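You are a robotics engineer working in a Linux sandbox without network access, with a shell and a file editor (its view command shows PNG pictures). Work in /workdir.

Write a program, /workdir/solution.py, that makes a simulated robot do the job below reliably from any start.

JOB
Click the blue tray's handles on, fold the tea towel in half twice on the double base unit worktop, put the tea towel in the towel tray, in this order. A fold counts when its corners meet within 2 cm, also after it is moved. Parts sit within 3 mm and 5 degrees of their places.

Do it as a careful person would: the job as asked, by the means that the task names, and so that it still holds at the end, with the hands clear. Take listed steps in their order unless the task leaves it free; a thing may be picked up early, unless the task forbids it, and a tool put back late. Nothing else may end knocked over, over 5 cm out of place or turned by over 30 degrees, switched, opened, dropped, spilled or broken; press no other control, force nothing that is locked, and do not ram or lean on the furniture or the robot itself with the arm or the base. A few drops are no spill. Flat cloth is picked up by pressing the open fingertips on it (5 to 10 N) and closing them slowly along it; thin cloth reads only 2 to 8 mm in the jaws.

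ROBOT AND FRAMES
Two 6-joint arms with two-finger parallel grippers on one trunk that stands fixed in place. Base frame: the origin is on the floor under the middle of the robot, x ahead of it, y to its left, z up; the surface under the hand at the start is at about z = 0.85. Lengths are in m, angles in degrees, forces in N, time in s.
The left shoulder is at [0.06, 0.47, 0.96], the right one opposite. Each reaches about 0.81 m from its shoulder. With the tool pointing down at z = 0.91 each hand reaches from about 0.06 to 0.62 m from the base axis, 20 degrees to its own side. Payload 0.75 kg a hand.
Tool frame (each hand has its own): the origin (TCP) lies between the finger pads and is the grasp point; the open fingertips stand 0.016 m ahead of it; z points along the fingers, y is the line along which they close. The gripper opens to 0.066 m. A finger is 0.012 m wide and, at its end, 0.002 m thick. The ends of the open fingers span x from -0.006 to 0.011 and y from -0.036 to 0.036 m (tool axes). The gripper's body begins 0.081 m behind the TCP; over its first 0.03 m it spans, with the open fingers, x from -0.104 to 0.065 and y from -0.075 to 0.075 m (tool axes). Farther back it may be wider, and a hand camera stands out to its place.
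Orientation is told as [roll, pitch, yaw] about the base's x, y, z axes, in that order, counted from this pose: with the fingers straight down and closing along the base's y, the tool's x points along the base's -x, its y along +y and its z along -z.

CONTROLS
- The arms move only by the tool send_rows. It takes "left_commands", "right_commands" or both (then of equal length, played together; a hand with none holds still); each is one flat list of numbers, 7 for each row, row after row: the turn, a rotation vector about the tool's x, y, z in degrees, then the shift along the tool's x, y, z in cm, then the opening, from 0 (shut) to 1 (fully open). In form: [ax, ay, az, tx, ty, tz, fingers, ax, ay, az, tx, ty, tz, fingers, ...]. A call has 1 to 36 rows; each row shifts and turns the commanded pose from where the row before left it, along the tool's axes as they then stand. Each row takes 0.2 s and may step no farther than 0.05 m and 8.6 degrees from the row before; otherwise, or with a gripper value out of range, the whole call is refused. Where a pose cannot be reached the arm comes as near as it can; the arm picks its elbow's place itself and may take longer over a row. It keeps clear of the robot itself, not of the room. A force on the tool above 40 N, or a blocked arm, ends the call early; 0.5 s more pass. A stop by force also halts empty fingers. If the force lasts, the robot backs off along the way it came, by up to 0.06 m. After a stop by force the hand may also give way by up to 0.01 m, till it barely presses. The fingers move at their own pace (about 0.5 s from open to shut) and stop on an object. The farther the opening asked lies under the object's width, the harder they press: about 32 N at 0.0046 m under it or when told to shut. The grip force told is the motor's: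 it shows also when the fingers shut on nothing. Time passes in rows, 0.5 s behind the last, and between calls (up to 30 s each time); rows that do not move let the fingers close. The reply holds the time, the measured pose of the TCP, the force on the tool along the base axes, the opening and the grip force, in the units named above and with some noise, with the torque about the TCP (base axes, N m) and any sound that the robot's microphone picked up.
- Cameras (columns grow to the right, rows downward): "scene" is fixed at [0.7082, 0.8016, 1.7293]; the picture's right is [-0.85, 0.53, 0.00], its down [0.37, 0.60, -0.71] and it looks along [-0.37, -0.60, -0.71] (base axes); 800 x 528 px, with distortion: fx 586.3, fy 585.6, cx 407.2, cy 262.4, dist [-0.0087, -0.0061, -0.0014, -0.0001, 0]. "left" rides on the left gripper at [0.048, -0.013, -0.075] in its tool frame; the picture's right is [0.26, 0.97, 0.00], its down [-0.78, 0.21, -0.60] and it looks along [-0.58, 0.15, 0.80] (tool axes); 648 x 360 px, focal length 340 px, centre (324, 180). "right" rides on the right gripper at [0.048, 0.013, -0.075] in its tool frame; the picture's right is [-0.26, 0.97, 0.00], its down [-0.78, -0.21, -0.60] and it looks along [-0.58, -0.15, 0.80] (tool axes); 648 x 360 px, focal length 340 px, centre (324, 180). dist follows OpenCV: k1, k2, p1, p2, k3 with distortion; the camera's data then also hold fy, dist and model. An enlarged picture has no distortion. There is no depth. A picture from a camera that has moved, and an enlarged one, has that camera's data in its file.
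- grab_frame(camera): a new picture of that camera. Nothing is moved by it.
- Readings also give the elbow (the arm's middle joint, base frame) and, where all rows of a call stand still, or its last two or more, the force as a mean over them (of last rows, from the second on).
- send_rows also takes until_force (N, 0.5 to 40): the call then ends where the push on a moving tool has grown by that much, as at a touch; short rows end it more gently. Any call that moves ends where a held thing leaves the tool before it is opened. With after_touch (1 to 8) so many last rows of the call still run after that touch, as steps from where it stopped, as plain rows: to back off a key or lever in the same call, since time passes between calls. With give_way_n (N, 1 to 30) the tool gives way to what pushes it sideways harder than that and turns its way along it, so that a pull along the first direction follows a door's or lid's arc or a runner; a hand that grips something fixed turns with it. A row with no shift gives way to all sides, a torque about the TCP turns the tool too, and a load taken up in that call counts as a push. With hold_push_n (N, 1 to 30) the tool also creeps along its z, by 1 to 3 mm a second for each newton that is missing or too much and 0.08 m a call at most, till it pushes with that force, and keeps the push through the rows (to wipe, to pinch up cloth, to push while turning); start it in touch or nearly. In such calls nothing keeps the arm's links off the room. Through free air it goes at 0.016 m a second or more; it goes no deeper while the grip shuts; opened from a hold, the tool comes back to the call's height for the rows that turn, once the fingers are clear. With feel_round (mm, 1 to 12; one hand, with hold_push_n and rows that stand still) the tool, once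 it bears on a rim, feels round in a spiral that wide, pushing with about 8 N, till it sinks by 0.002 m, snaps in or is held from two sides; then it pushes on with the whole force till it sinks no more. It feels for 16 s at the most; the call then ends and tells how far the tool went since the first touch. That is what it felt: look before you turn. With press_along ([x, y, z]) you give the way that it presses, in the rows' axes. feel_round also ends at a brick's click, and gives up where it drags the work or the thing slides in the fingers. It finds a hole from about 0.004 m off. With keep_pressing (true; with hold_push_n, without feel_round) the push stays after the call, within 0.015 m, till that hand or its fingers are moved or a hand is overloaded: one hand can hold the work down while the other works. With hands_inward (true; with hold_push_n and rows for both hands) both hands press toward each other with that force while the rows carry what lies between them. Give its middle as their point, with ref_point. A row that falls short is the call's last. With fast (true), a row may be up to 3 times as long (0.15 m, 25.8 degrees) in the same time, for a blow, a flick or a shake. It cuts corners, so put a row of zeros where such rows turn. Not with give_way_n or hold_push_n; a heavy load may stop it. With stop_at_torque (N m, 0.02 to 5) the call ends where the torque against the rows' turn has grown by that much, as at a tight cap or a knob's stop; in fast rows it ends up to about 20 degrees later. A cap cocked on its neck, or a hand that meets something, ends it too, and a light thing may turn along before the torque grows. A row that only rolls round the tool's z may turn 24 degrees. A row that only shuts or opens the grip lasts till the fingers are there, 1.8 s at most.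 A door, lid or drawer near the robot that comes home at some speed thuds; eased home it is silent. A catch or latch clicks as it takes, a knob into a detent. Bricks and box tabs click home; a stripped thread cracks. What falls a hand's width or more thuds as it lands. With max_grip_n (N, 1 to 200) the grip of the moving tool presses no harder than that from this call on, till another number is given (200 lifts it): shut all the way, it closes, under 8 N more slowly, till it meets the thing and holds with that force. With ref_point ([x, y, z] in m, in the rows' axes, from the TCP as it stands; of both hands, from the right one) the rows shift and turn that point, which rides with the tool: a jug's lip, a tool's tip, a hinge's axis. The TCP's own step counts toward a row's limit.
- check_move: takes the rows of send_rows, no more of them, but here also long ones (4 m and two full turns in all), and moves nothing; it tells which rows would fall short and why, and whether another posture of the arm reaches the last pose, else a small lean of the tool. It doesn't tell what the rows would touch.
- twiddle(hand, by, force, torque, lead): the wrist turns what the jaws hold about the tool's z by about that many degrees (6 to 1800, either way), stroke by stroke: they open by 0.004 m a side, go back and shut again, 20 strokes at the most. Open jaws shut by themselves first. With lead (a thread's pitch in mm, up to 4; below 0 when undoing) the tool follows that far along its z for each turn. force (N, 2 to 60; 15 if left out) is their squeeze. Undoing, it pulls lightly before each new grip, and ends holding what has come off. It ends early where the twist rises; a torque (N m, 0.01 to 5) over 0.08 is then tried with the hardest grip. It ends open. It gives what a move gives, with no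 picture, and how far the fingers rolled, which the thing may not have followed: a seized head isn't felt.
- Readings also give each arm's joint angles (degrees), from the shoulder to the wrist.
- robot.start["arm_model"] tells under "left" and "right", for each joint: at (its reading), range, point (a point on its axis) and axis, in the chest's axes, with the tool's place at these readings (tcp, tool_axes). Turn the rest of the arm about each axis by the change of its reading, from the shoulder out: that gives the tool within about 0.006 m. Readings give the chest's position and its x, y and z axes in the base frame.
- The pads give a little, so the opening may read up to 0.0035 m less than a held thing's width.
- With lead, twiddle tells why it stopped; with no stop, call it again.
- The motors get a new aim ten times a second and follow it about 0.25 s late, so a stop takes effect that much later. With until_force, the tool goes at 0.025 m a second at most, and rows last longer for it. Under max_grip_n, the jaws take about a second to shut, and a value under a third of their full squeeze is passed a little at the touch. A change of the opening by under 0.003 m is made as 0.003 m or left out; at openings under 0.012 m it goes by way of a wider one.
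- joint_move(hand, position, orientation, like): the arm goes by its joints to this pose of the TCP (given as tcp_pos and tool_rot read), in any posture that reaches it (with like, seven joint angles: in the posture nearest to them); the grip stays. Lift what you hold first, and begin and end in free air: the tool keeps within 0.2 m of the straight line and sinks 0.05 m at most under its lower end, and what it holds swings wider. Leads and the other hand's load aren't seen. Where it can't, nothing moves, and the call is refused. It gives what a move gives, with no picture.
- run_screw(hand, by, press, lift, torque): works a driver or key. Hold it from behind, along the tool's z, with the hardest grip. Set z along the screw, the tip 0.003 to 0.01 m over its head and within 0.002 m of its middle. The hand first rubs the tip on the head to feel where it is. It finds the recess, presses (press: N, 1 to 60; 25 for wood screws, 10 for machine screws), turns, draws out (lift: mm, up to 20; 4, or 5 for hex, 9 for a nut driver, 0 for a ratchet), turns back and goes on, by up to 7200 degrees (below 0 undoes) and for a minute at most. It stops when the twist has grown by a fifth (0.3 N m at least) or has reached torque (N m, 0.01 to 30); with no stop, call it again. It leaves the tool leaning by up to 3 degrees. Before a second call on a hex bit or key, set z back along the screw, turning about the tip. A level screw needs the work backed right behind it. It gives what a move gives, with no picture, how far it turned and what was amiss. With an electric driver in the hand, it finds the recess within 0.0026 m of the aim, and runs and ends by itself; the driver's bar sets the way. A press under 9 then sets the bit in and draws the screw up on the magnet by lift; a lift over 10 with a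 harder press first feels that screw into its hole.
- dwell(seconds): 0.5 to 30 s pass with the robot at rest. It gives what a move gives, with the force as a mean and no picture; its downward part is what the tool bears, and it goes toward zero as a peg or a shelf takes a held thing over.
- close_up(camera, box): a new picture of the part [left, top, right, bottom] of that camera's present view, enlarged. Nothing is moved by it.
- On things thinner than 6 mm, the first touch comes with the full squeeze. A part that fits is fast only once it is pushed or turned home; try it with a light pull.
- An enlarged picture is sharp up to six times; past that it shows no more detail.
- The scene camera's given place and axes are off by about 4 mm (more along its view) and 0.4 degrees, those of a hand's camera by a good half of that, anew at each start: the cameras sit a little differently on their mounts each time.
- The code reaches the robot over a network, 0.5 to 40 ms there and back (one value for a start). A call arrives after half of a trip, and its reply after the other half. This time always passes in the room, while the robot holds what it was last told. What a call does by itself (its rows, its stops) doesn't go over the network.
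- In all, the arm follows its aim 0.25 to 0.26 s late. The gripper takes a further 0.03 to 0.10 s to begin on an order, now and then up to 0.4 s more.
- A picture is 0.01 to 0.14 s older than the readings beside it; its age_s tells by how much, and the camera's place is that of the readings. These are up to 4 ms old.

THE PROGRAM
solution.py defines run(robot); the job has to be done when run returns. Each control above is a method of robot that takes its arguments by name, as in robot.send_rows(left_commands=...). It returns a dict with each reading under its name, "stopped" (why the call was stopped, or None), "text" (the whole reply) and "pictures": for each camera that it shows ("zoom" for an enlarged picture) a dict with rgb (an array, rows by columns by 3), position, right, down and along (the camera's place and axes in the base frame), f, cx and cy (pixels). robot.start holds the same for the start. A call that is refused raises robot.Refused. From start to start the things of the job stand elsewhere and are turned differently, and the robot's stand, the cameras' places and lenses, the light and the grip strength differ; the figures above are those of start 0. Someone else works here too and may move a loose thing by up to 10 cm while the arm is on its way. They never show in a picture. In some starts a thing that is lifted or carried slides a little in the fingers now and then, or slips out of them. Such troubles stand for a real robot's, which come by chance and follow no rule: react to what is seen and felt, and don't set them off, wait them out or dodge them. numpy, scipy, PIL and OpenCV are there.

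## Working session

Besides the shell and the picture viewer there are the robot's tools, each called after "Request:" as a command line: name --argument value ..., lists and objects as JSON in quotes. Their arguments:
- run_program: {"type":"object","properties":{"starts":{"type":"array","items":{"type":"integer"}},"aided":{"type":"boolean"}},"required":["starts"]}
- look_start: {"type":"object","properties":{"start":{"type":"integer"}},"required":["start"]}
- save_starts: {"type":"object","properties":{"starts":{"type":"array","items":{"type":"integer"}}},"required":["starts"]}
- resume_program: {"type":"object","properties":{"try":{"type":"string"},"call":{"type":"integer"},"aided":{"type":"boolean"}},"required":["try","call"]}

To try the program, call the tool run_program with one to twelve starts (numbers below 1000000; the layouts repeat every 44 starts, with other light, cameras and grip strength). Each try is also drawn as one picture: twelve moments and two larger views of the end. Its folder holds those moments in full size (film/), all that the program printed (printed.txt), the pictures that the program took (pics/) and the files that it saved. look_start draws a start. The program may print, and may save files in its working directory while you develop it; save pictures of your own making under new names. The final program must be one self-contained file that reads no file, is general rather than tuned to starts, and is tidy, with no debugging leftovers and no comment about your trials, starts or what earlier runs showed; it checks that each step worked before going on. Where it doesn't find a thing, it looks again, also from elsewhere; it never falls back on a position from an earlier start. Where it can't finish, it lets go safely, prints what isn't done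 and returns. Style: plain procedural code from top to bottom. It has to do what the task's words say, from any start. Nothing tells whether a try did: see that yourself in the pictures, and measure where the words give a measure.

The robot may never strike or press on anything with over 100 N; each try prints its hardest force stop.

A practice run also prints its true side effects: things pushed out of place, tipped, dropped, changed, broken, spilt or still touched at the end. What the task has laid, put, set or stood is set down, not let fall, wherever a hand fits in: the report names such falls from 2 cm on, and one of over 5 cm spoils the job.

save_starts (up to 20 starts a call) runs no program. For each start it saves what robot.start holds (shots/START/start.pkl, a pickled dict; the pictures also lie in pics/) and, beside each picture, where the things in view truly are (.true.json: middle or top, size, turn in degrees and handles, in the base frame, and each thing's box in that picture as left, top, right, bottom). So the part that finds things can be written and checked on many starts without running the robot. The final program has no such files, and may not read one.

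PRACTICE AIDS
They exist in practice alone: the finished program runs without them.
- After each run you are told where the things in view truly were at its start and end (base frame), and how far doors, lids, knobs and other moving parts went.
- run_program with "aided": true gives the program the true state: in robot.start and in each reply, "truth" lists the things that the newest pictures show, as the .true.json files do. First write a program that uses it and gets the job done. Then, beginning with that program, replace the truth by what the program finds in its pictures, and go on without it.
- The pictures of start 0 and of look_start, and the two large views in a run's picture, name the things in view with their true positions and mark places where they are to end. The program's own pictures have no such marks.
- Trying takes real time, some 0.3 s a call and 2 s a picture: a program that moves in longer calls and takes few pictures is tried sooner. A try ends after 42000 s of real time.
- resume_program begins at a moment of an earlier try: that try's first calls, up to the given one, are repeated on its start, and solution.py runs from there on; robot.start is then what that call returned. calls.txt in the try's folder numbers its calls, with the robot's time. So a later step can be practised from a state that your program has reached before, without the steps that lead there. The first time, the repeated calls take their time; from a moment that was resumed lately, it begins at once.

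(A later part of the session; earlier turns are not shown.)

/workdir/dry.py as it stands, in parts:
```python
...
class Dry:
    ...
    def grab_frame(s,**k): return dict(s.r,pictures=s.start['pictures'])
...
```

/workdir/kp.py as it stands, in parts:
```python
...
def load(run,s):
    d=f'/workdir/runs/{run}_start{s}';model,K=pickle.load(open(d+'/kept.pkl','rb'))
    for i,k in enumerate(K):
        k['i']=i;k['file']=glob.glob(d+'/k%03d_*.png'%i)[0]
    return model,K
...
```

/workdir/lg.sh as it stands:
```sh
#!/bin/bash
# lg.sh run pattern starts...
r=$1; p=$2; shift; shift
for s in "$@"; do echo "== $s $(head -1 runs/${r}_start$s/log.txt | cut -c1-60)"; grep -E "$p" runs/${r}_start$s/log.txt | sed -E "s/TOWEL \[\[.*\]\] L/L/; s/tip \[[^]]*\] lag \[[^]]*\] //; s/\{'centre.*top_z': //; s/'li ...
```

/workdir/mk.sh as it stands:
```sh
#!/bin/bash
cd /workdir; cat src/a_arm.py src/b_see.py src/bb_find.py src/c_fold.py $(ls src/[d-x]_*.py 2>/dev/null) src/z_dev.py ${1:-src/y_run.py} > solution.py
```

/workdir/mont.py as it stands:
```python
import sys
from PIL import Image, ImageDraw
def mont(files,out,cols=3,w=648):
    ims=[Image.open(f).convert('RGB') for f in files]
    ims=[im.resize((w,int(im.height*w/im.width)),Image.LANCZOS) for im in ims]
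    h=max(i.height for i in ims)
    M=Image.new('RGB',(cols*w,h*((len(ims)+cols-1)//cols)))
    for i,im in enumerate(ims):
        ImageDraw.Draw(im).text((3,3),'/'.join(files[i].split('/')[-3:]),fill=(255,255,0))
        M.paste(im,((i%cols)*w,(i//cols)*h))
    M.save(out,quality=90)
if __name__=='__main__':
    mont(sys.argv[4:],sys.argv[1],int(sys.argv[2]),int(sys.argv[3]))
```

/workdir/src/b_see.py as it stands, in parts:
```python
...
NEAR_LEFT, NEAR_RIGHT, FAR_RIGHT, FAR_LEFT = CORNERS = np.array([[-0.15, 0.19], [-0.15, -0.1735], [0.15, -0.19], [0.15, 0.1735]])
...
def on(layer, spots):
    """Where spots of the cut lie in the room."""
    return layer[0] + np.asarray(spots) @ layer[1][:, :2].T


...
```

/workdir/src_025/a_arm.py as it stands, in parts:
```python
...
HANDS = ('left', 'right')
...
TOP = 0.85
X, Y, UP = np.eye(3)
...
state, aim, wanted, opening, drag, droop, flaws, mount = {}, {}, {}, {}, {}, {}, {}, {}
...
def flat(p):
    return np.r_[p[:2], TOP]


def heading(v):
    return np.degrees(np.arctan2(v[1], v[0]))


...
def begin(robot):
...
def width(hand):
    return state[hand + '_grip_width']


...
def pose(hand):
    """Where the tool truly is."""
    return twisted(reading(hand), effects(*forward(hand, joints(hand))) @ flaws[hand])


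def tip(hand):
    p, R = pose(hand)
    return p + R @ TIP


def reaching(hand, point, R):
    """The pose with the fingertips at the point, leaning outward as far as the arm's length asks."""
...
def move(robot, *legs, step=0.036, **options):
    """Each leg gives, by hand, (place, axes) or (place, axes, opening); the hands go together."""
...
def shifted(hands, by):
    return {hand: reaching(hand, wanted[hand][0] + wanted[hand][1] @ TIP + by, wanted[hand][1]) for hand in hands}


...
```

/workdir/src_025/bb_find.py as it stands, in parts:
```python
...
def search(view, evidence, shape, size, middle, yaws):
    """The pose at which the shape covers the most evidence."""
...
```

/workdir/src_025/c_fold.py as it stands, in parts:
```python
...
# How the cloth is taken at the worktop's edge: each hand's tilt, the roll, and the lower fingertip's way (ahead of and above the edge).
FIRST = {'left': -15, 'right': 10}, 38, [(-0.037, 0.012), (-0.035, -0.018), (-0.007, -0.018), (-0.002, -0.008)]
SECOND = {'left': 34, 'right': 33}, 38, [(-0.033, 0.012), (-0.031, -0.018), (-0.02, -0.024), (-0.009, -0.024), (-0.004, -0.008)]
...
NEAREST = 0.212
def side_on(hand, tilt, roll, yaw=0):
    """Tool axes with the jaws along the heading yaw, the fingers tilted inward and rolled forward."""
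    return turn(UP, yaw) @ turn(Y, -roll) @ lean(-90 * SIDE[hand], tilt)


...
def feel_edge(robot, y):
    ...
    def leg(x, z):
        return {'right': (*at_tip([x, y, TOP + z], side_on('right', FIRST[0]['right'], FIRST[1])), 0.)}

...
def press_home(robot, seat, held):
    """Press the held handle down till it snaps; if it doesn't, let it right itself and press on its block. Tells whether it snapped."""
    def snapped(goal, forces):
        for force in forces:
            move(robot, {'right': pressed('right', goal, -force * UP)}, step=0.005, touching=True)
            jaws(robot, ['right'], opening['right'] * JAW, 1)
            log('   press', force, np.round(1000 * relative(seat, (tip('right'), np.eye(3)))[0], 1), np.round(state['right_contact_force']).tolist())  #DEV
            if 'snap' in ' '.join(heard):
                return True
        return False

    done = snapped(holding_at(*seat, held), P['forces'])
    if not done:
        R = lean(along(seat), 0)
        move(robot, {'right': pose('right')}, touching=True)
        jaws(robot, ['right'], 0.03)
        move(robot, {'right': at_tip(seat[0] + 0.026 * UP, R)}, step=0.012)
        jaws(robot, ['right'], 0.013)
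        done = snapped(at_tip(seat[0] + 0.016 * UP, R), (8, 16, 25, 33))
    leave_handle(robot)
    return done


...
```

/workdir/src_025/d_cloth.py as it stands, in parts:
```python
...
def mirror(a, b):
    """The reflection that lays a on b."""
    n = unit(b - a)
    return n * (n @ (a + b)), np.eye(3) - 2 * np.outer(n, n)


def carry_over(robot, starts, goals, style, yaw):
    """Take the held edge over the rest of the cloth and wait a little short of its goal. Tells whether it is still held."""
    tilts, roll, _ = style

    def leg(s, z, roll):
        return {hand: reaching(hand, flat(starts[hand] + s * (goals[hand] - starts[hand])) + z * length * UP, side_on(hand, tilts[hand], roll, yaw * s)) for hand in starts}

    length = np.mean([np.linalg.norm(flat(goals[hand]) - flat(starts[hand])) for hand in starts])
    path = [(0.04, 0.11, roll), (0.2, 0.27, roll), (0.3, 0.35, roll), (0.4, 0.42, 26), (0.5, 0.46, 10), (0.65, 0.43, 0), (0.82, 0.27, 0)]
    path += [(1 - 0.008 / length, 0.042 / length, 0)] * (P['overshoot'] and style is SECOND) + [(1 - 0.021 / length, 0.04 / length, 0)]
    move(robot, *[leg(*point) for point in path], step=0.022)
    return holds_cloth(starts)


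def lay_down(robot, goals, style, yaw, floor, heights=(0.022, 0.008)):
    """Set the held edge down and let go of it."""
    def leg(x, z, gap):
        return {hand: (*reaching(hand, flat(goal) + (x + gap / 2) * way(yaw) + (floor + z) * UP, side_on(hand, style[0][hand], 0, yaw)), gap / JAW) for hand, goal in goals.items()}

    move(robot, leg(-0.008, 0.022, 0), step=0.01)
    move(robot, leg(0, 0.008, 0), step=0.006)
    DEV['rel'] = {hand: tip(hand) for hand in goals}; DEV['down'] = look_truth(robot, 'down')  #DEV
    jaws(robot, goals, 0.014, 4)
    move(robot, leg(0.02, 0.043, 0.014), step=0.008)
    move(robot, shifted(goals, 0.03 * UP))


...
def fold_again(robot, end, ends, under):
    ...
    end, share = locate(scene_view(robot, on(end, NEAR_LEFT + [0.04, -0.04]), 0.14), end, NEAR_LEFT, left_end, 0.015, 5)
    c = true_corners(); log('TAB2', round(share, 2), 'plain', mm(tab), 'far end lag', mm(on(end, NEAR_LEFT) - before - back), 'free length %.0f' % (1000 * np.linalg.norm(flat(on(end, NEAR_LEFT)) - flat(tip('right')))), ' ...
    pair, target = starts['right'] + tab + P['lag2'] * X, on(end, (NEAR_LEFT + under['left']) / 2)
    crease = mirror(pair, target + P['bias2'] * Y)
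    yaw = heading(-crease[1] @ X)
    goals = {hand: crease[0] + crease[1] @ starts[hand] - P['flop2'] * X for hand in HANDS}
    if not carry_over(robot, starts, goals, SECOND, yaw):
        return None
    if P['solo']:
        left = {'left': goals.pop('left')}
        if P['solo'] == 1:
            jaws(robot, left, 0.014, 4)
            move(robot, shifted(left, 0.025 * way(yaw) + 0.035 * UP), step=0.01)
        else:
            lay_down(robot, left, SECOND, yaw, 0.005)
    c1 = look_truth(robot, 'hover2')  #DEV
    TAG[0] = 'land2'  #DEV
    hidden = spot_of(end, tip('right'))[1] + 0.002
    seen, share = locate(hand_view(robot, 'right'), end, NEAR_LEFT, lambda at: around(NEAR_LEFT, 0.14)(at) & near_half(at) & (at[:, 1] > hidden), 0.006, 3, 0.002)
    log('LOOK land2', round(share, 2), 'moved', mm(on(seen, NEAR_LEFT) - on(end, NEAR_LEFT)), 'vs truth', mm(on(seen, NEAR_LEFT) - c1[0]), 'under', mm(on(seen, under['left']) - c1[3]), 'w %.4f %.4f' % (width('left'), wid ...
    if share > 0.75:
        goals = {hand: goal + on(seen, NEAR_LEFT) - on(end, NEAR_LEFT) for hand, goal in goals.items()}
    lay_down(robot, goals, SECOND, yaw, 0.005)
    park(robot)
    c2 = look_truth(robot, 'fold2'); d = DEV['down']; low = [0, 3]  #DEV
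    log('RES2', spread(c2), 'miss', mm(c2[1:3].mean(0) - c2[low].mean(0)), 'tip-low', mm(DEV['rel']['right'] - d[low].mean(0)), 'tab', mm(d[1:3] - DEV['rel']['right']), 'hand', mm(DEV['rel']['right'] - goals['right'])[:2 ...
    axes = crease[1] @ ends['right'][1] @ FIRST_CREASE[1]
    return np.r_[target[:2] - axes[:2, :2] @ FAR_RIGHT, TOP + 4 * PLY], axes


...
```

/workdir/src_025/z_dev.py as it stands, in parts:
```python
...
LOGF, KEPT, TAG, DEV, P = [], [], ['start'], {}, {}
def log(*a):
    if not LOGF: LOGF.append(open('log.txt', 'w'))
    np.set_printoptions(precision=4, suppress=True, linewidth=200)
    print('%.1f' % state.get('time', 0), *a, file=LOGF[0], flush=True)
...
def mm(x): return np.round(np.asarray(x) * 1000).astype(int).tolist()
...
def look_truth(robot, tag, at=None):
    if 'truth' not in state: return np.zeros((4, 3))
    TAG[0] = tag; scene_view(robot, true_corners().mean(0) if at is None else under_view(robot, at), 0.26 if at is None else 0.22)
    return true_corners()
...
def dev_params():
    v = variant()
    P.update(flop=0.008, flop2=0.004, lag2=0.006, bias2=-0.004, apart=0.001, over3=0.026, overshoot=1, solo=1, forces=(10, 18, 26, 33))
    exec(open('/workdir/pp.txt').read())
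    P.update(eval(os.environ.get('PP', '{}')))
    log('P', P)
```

```bash
cd /workdir && W=220 ./lg.sh 025 'take2|TAB2|land2' 49 97 144 192 241 287 382 431 479 | sed -E 's/P \{.*//'; for s in 49 97 192 287 479; do t=$(grep -A2 'take2 right' runs/025_start$s/log.txt | tail -1 | cut -d' ' -f1); echo $s $t; grep -n -E " $t" runs/025_start$s/calls.txt | cut -c1-120; done; head -3 runs/025_start49/calls.txt | cut -c1-150
```

```text
== 49 0.0 
210.7 LOOK take2 left 0.86 vs scene [0, -2, 2]
210.7 LOOK take2 right 0.95 vs scene [4, 3, 0]
220.6 TAB2 0.9 plain [-12, -17, 0] far end lag [0, -3, 0] free length 353 true (tool) [[2, 3, -11], [13, 4, -22]] far vs truth [1, -1] under [3, 0]
230.4 LOOK land2 0.93 moved [3, 5, 0] vs truth [2, 1, 1] under [4, 3, 3] w 0.0144 0.0024
== 97 0.0 
176.6 LOOK take2 left 0.86 vs scene [1, -2, 1]
176.6 LOOK take2 right 0.94 vs scene [2, 1, 0]
187.0 TAB2 0.86 plain [-16, -15, 0] far end lag [4, 3, 0] free length 355 true (tool) [[0, 1, -8], [9, 1, -20]] far vs truth [1, -5] under [1, 0]
204.2 LOOK land2 0.95 moved [8, 2, -1] vs truth [2, -2, 1] under [4, 2, 2] w 0.0144 0.0022
== 144 0.0 
249.1 LOOK take2 left 0.83 vs scene [0, 1, 0]
249.1 LOOK take2 right 0.94 vs scene [-2, 3, 0]
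259.4 TAB2 0.97 plain [-21, -15, 0] far end lag [5, 5, 0] free length 356 true (tool) [[0, 1, -12], [9, 2, -23]] far vs truth [4, -4] under [4, 0]
265.5 LOOK land2 0.84 moved [4, 4, 0] vs truth [1, -4, 2] under [1, -1, 3] w 0.0024 0.0024
== 192 0.0 
201.2 LOOK take2 left 0.84 vs scene [-1, 2, 0]
201.2 LOOK take2 right 0.95 vs scene [-4, 1, -2]
211.1 TAB2 0.91 plain [-24, -17, 0] far end lag [7, 15, 0] free length 356 true (tool) [[0, -3, -13], [10, -2, -28]] far vs truth [2, -6] under [3, -2]
220.2 LOOK land2 0.87 moved [-2, 6, 2] vs truth [-4, -3, 3] under [-3, 1, 5] w 0.0143 0.0023
== 241 0.0 
185.2 LOOK take2 left 0.88 vs scene [-4, -2, 2]
185.2 LOOK take2 right 0.94 vs scene [0, 0, -1]
194.8 TAB2 0.9 plain [-19, -16, 0] far end lag [4, 0, 0] free length 353 true (tool) [[0, -2, -11], [7, -1, -22]] far vs truth [0, -1] under [2, -1]
211.7 LOOK land2 0.95 moved [7, -1, 0] vs truth [1, 2, 2] under [5, 1, 3] w 0.0144 0.0024
== 287 0.0 
176.9 LOOK take2 left 0.89 vs scene [2, -1, -1]
176.9 LOOK take2 right 0.95 vs scene [3, 1, 0]
186.7 TAB2 0.94 plain [-17, -15, 0] far end lag [5, 2, 0] free length 354 true (tool) [[1, 0, -9], [6, 1, -19]] far vs truth [-1, -2] under [-1, -4]
192.9 LOOK land2 0.96 moved [7, 5, 1] vs truth [-1, -1, 2] under [1, -2, 4] w 0.0024 0.0024
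== 382 0.0 
214.1 LOOK take2 left 0.9 vs scene [2, -2, -1]
214.1 LOOK take2 right 0.95 vs scene [5, -1, 1]
223.8 TAB2 0.86 plain [-17, -20, 0] far end lag [3, -6, 0] free length 351 true (tool) [[0, 4, -9], [12, 3, -24]] far vs truth [-1, -4] under [0, 1]
241.5 LOOK land2 0.9 moved [4, -2, 0] vs truth [5, 1, 2] under [7, 5, 3] w 0.0143 0.0023
== 431 0.0 
182.6 LOOK take2 left 0.84 vs scene [3, 0, 2]
182.6 LOOK take2 right 0.95 vs scene [2, 0, -1]
192.6 TAB2 0.93 plain [-18, -18, 0] far end lag [4, 4, 0] free length 354 true (tool) [[0, 1, -10], [9, 1, -21]] far vs truth [2, -3] under [1, -1]
198.8 LOOK land2 0.93 moved [5, 3, 0] vs truth [3, -3, 3] under [3, 0, 3] w 0.0022 0.0022
== 479 0.0 
197.2 LOOK take2 left 0.87 vs scene [2, -4, 1]
197.2 LOOK take2 right 0.92 vs scene [0, 2, 1]
206.8 TAB2 0.9 plain [-21, -17, 0] far end lag [4, 1, 0] free length 353 true (tool) [[1, -1, -11], [10, -2, -22]] far vs truth [-2, -2] under [-2, 2]
215.9 LOOK land2 0.91 moved [5, 5, 0] vs truth [-1, 0, 1] under [0, 3, 3] w 0.0143 0.0021
49 219.4
167:167 219.4 s send_rows
97 185.7
138:138 185.7 s send_rows
192 209.8
158:158 209.8 s send_rows
287 185.4
130:130 185.4 s send_rows
479 205.7
139:139 205.7 s send_rows
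1 3.0 s send_rows
2 3.0 s close_up
3 7.5 s send_rows
```

```bash
cd /workdir && python mont.py v/m.png 3 600 runs/025_start{49,97,192}/k*_hover2_z.png runs/025_start{49,97,192}/f*_land2.jpg runs/025_start{49,97,192}/k*_fold2_z.png
```

```text
(no output)
```

View /workdir/v/m.png

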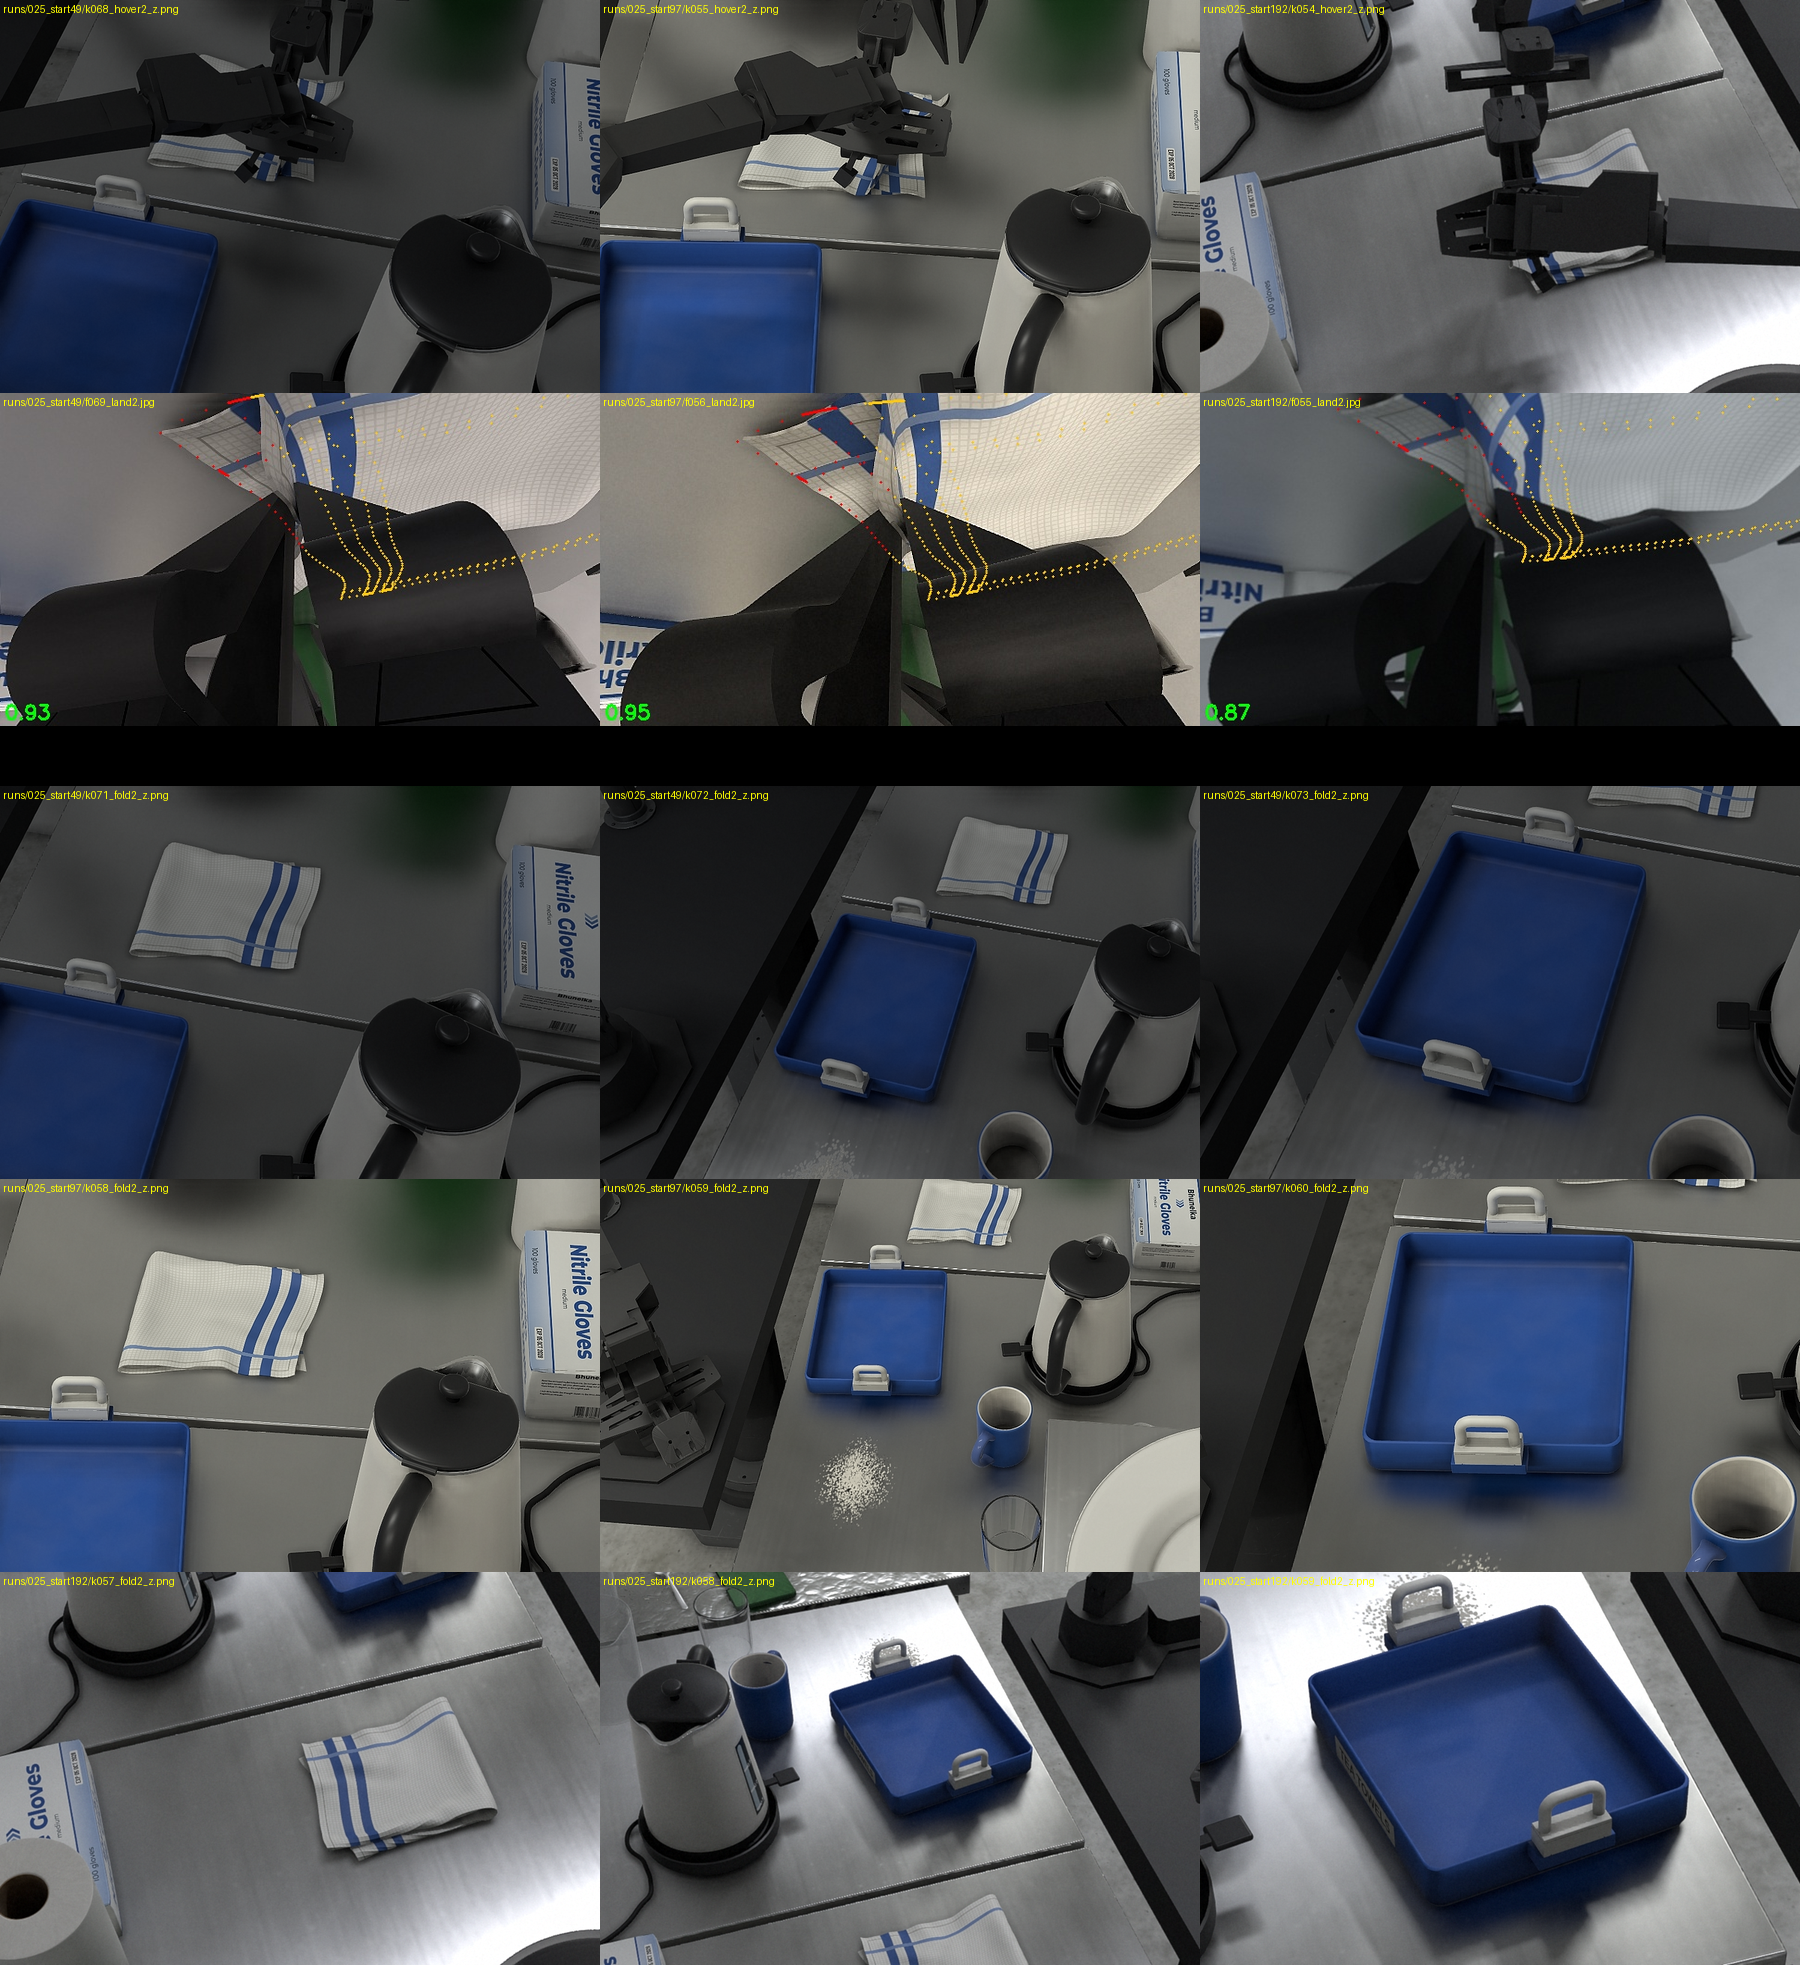

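```bash
cd /workdir && cat > res2.py <<'EOF'


def resume(robot, run):
    model, kept = pickle.load(open('/workdir/runs/%s_start%s/kept.pkl' % (run, re.search(r'start(\d+)', os.getcwd()).group(1)), 'rb'))
    robot.start['pictures'] = {c: robot.grab_frame(camera=c)['pictures'][c] for c in ('scene', 'left', 'right')}
    robot.start['arm_model'] = model
    begin(robot); dev_params()
    flaws.update(kept[-1]['flaws']); mount.update(kept[-1]['mount']); DEV['offset'] = kept[-1]['offset']
    state['truth'] = robot.grab_frame(camera='scene').get('truth')
    for hand in HANDS:
        wanted[hand] = pose(hand)
        if width(hand) < 0.01: opening[hand] = 0.
    return kept


PATHS = dict(
    A=[(0.5, 0.46), (0.65, 0.43), (0.74, 0.345), (0.82, 0.27), (0.88, 0.19), (0.94, 0.113)],
    B=[(0.5, 0.49), (0.65, 0.465), (0.78, 0.38), (0.86, 0.28), (0.91, 0.2), (0.955, 0.12)],
    C=[(0.5, 0.44), (0.6, 0.39), (0.7, 0.31), (0.78, 0.25), (0.86, 0.175), (0.92, 0.11)],
    D=[(0.5, 0.53), (0.6, 0.51), (0.7, 0.42), (0.8, 0.3), (0.87, 0.2), (0.94, 0.113)])


def run(robot):
    resume(robot, '025')
    tilts, roll, _ = SECOND
    tab = np.array([-0.019, -0.016, 0])
    move(robot, shifted(HANDS, (NEAREST - tip('right')[0]) * X + 0.005 * UP), step=0.015)
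    starts = {hand: tip(hand) for hand in HANDS}
    for name in P['order']:
        c = look_truth(robot, 'start' + name)
        pair, target = starts['right'] + tab + P['lag2'] * X, c[[0, 3]].mean(0)
        crease = mirror(pair, target)
        yaw = heading(-crease[1] @ X)
        goals = {hand: crease[0] + crease[1] @ starts[hand] - P['flop2'] * X for hand in HANDS}
        length = np.mean([np.linalg.norm(flat(goals[hand]) - flat(starts[hand])) for hand in starts])
        def leg(s, z, roll=0):
            return {hand: reaching(hand, flat(starts[hand] + s * (goals[hand] - starts[hand])) + z * length * UP, side_on(hand, tilts[hand], roll, yaw * s)) for hand in starts}
        up = [(0.04, 0.11, roll), (0.2, 0.27, roll), (0.3, 0.35, roll), (0.4, 0.43, 26)]
        move(robot, *[leg(*p) for p in up], step=0.022)
        out = []
        path = PATHS[name] + [(0.978, 0.076), (1, 0.037), (1.025, 0.037)]
        for p in path:
            move(robot, leg(*p), step=0.022)
            d = look_truth(robot, name)
            out.append(tuple(mm((d - c)[[0, 3], :2].mean(0))))
        log(name, 'L %.0f yaw %.1f' % (length * 1000, yaw), out, 'tip-low', mm(tip('right') - d[[0, 3]].mean(0)))
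        move(robot, *[leg(*p) for p in (up + PATHS['A'])[::-1]], leg(0, (starts['right'][2] - TOP) / length, roll), step=0.022)
EOF
echo "P.update(order='ABCDA')" > pp.txt; ./mk.sh res2.py
```

```text
(no output)
```

Request:
resume_program --try "025_start49" --call 167 --aided true

```text
start 49: the program ran to its end; ended at 312 s after 110 calls; force stops 0; side effects: tea towel is still touched; picture: runs/026_start49/film.png
truly, at the start (base frame, m): towel tray middle [0.381, -0.292, 0.876], turned -91.0 degrees; tray handle middle [0.372, -0.237, 0.877], turned -95.0 degrees; tray handle middle [0.371, -0.327, 0.877], turned -87.0 degrees; tea towel middle [0.475, 0.094, 0.851], its own corners [[0.287, 0.262, 0.855], [0.345, -0.097, 0.854], [0.644, -0.064, 0.852], [0.586, 0.294, 0.851]], 100% lying open; double base unit worktop top [0.598, 0.235, 0.85], turned -90.0 degrees; cloth tray top [0.381, -0.292, 0.854], turned -91.0 degrees; kettle switch middle [0.6, -0.319, 0.888], turned to 0.0 degrees (shut 0.0, open 14.0); kettle lid middle [0.709, -0.304, 1.065], turned to -0.0 degrees (shut 0.0, open 82.0); mug middle [0.59, -0.49, 0.897], turned -120.0 degrees
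truly, at the end (base frame, m): towel tray middle [0.383, -0.294, 0.876], turned -91.0 degrees; tray handle middle [0.385, -0.166, 0.913], turned -91.0 degrees; tray handle middle [0.381, -0.421, 0.913], turned -91.0 degrees; tea towel middle [0.373, 0.025, 0.854], its own corners [[0.56, -0.06, 0.852], [0.21, -0.028, 0.879], [0.207, -0.043, 0.881], [0.552, -0.05, 0.851]], 53% lying open; double base unit worktop top [0.598, 0.235, 0.85], turned -90.0 degrees; cloth tray top [0.383, -0.294, 0.854], turned -91.0 degrees; right double base unit door middle [0.287, 0.061, 0.481], turned to 0.0 degrees (shut 0.0, open 108.0); steel mixing bowl middle [0.43, 0.44, 0.912], turned -90.0 degrees
truly, parts that move: kettle switch turns from 0 (shut) to 14 (open) degrees: 0 at the start, 0 to 0 on the way, 0 at the end; kettle lid turns from 0 (shut) to 82 (open) degrees: -0 at the start, -0 to -0 on the way, -0 at the end; food waste caddy lid turns from 0 (shut) to 108 (open) degrees: -0 at the start, -0 to -0 on the way, -0 at the end; food waste caddy handle turns from -94 (shut) to 94 (open) degrees: -94 at the start, -94 to -94 on the way, -94 at the end; left double base unit door turns from 0 (shut) to 108 (open) degrees: 0 at the start, 0 to 0 on the way, 0 at the end; right double base unit door turns from 0 (shut) to 108 (open) degrees: 0 at the start, 0 to 0 on the way, 0 at the end; top drawer slides from 0 (shut) to 565 (open) mm: 0 at the start, 0 to 0 on the way, 0 at the end
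```

Request:
resume_program --try "025_start287" --call 130 --aided true

```text
start 287: the program ran to its end; ended at 280 s after 110 calls; force stops 0; side effects: tea towel is still touched; picture: runs/027_start287/film.png
truly, at the start (base frame, m): towel tray middle [0.369, -0.27, 0.876], turned 172.0 degrees; tray handle middle [0.425, -0.267, 0.877], turned 168.0 degrees; tray handle middle [0.335, -0.255, 0.877], turned 176.0 degrees; tea towel middle [0.457, 0.105, 0.851], its own corners [[0.28, 0.286, 0.855], [0.315, -0.076, 0.854], [0.615, -0.064, 0.852], [0.581, 0.297, 0.851]], 100% lying open; double base unit worktop top [0.598, 0.235, 0.85], turned -90.0 degrees; cloth tray top [0.369, -0.27, 0.854], turned 172.0 degrees; kettle switch middle [0.6, -0.319, 0.888], turned to 0.0 degrees (shut 0.0, open 14.0); mug middle [0.59, -0.49, 0.897], turned -120.0 degrees; kettle lid middle [0.709, -0.303, 1.065], turned to -0.0 degrees (shut 0.0, open 82.0); electric kettle middle [0.699, -0.33, 0.964], turned -110.0 degrees; top drawer middle [0.528, -0.425, 0.726], slid to 0.0 (shut 0.0, open 0.565); kettle base middle [0.71, -0.3, 0.861], turned -110.0 degrees
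truly, at the end (base frame, m): towel tray middle [0.368, -0.27, 0.876], turned 173.0 degrees; tray handle middle [0.495, -0.287, 0.913], turned 173.0 degrees; tray handle middle [0.241, -0.254, 0.913], turned 173.0 degrees; tea towel middle [0.372, 0.036, 0.854], its own corners [[0.559, -0.056, 0.851], [0.209, -0.015, 0.881], [0.204, -0.022, 0.885], [0.548, -0.045, 0.851]], 53% lying open; double base unit worktop top [0.598, 0.235, 0.85], turned -90.0 degrees; cloth tray top [0.368, -0.27, 0.854], turned 173.0 degrees; steel mixing bowl middle [0.43, 0.44, 0.912], turned -90.0 degrees; right double base unit door middle [0.287, 0.061, 0.481], turned to 0.0 degrees (shut 0.0, open 108.0)
truly, parts that move: kettle switch turns from 0 (shut) to 14 (open) degrees: 0 at the start, 0 to 0 on the way, 0 at the end; kettle lid turns from 0 (shut) to 82 (open) degrees: -0 at the start, -0 to -0 on the way, -0 at the end; top drawer slides from 0 (shut) to 565 (open) mm: 0 at the start, 0 to 0 on the way, 0 at the end; food waste caddy lid turns from 0 (shut) to 108 (open) degrees: -0 at the start, -0 to -0 on the way, -0 at the end; right double base unit door turns from 0 (shut) to 108 (open) degrees: 0 at the start, 0 to 0 on the way, 0 at the end; food waste caddy handle turns from -94 (shut) to 94 (open) degrees: -94 at the start, -94 to -94 on the way, -94 at the end; second drawer slides from 0 (shut) to 565 (open) mm: 0 at the start, 0 to 0 on the way, 0 at the end; left double base unit door turns from 0 (shut) to 108 (open) degrees: 0 at the start, 0 to 0 on the way, 0 at the end
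```

```bash
cd /workdir && tail -n 5 runs/026_start49/log.txt runs/027_start287/log.txt | cut -c1-250
```

```text
==> runs/026_start49/log.txt <==
232.2 A L 337 yaw -5.2 [(0, 1), (0, 1), (0, 1), (0, 1), (0, 1), (1, 1), (2, -1), (7, 1), (15, 0)] tip-low [-22, 18, 13]
250.5 B L 335 yaw -5.2 [(0, 0), (0, 0), (0, 0), (0, 0), (0, 0), (0, 0), (0, 0), (5, 0), (11, 0)] tip-low [-18, 18, 12]
268.4 C L 330 yaw -5.3 [(-1, -1), (-1, -1), (-1, -1), (-1, -1), (-1, -1), (-1, -1), (0, -1), (5, 1), (10, -1)] tip-low [-18, 18, 12]
286.9 D L 332 yaw -5.4 [(1, 1), (1, 1), (1, 1), (1, 1), (1, 1), (1, 1), (1, -2), (5, -2), (14, -2)] tip-low [-21, 19, 13]
305.1 A L 334 yaw -5.7 [(0, 0), (0, 0), (0, 0), (0, 0), (0, 0), (0, 0), (1, -2), (5, -1), (8, -1)] tip-low [-18, 20, 12]

==> runs/027_start287/log.txt <==
198.6 A L 341 yaw -6.0 [(2, 2), (2, 2), (2, 2), (2, 2), (2, 2), (3, 2), (3, 2), (5, 1), (12, 2)] tip-low [-20, 16, 11]
217.5 B L 338 yaw -6.2 [(2, 1), (2, 1), (2, 1), (2, 1), (2, 1), (2, 1), (2, 1), (2, 1), (11, 2)] tip-low [-18, 16, 10]
236.0 C L 336 yaw -6.9 [(2, 1), (2, 1), (2, 1), (2, 1), (2, 1), (2, 1), (2, 1), (2, 1), (7, 0)] tip-low [-16, 18, 10]
255.2 D L 334 yaw -7.6 [(3, 1), (3, 1), (3, 1), (3, 1), (3, 1), (3, 1), (3, 1), (6, 0), (9, -1)] tip-low [-18, 19, 11]
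273.6 A L 336 yaw -8.2 [(2, 1), (2, 1), (2, 1), (2, 1), (2, 1), (2, 1), (3, 1), (4, 1), (11, 0)] tip-low [-17, 18, 11]
```

```bash
cd /workdir && python - <<'EOF'
s=open('src/c_fold.py').read()
s=s.replace("FIRST = {'left': -15, 'right': 10}, 38, [(-0.037, 0.012), (-0.035, -0.018), (-0.007, -0.018), (-0.002, -0.008)]",
"FIRST = {'left': -15, 'right': 10}, 42, [(-0.037, 0.012), (-0.035, -0.018), (-0.026, -0.028), (-0.01, -0.028), (-0.005, -0.007)]")
s=s.replace("side_on('right', FIRST[0]['right'], FIRST[1])","side_on('right', 10, 38)")
s=s.replace("P['forces']","(10, 18, 26, 33)")
open('src/c_fold.py','w').write(s)
s=open('src/d_cloth.py').read()
s=s.replace("""    path += [(1 - 0.008 / length, 0.042 / length, 0)] * (P['overshoot'] and style is SECOND) + [(1 - 0.021 / length, 0.04 / length, 0)]
    move(robot, *[leg(*point) for point in path], step=0.022)""","""    move(robot, *[leg(*point) for point in path], leg(1 - 0.021 / length, 0.04 / length, 0), step=0.022)""")
a=s.index("    if P['solo']:");b=s.index("    c1 = look_truth(robot, 'hover2')")
s=s[:a]+s[b:]
s=s.replace("def lay_down(robot, goals, style, yaw, floor, heights=(0.022, 0.008)):","def lay_down(robot, goals, style, yaw, floor):")
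s=s.replace("""    pair, target = starts['right'] + tab + P['lag2'] * X,""","""    tab[0] = -0.0183 + 0.4 * (tab[0] + 0.0183)
    pair, target = starts['right'] + tab + P['lag2'] * X,""")
s=s.replace("""    if share > 0.75:
        goals = {hand: goal + on(seen, NEAR_LEFT) - on(end, NEAR_LEFT) for hand, goal in goals.items()}""","""    if share > 0.75:
        goals = {hand: goal + P['gain2'] * (on(seen, NEAR_LEFT) - on(end, NEAR_LEFT)) for hand, goal in goals.items()}""")
open('src/d_cloth.py','w').write(s)
s=open('src/z_dev.py').read()
s=s.replace("P.update(flop=0.008, flop2=0.004, lag2=0.006, bias2=-0.004, apart=0.001, over3=0.026, overshoot=1, solo=1, forces=(10, 18, 26, 33))","P.update(flop=0.008, flop2=0.004, lag2=0.006, bias2=0.001, apart=0.001, over3=0.026, gain2=0)")
open('src/z_dev.py','w').write(s)
EOF
echo "pass" > pp.txt; ./mk.sh; LIM=0.004 python dry.py 0 7 14 16 35 41
```

```text
-- 0 calls 105 t 223
    
-- 7 calls 109 t 226
    bowl left 3 #65 fold_once/carry_over
-- 14 calls 105 t 225
    tray right -5 #62 fold_once/lay_down; singular left 0 #80 fold_again/carry_over
-- 16 calls 105 t 223
    singular left 1 #80 fold_again/carry_over
-- 35 calls 105 t 231
    kettle right 3 #25 fit_handles/set_on_tongue; kettle right 3 #26 fit_handles/press_home/snapped; kettle right 3 #28 fit_handles/press_home/leave_handle; tray right -3 #102 lay_in_tray
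-- 41 calls 109 t 226
    
```

```bash
cd /workdir; ls; wc -l src/* solution.py; cat mk.sh; cat pp.txt; cat lg.sh
```

```text
cal1.py
cal2.py
cal3.pkl
cal3.py
cal4.py
cal5.py
clr.py
dev.py
dry.py
dry2.py
exp.py
exp016.py
exp2.py
exph.py
f-01_start.jpg
fing.py
fr.py
fr2.py
fr3.py
head.py
ik.py
kp.py
lay.py
lg.sh
lib0.py
lib1.py
lib2.py
mk.sh
mkres.sh
mont.py
ov1.py
pics
pj.py
pp.txt
rect.py
res2.py
res3.py
runs
see2.py
shots
sing.py
solution.py
src
src_021
src_022
src_024
src_025
start0
stiff.py
summ.py
t_cal.py
t_e2.py
t_e3.py
t_edge.py
t_find.py
t_find2.py
t_h.py
t_h2.py
t_l2.py
t_land.py
t_park.py
t_rep.py
t_tab.py
tab.py
tmpl.py
tmpl2.py
tmpl3.py
v
vis.py
   266 src/a_arm.py
   227 src/b_see.py
   250 src/bb_find.py
   249 src/c_fold.py
   358 src/d_cloth.py
    47 src/y_run.py
    60 src/z_dev.py
  1457 solution.py
  2914 total
#!/bin/bash
cd /workdir; cat src/a_arm.py src/b_see.py src/bb_find.py src/c_fold.py $(ls src/[d-x]_*.py 2>/dev/null) src/z_dev.py ${1:-src/y_run.py} > solution.py
pass
#!/bin/bash
# lg.sh run pattern starts...
r=$1; p=$2; shift; shift
for s in "$@"; do echo "== $s $(head -1 runs/${r}_start$s/log.txt | cut -c1-60)"; grep -E "$p" runs/${r}_start$s/log.txt | sed -E "s/TOWEL \[\[.*\]\] L/L/; s/tip \[[^]]*\] lag \[[^]]*\] //; s/\{'centre.*top_z': //; s/'lies_open': //" | cut -c1-${W:-130}; done
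```

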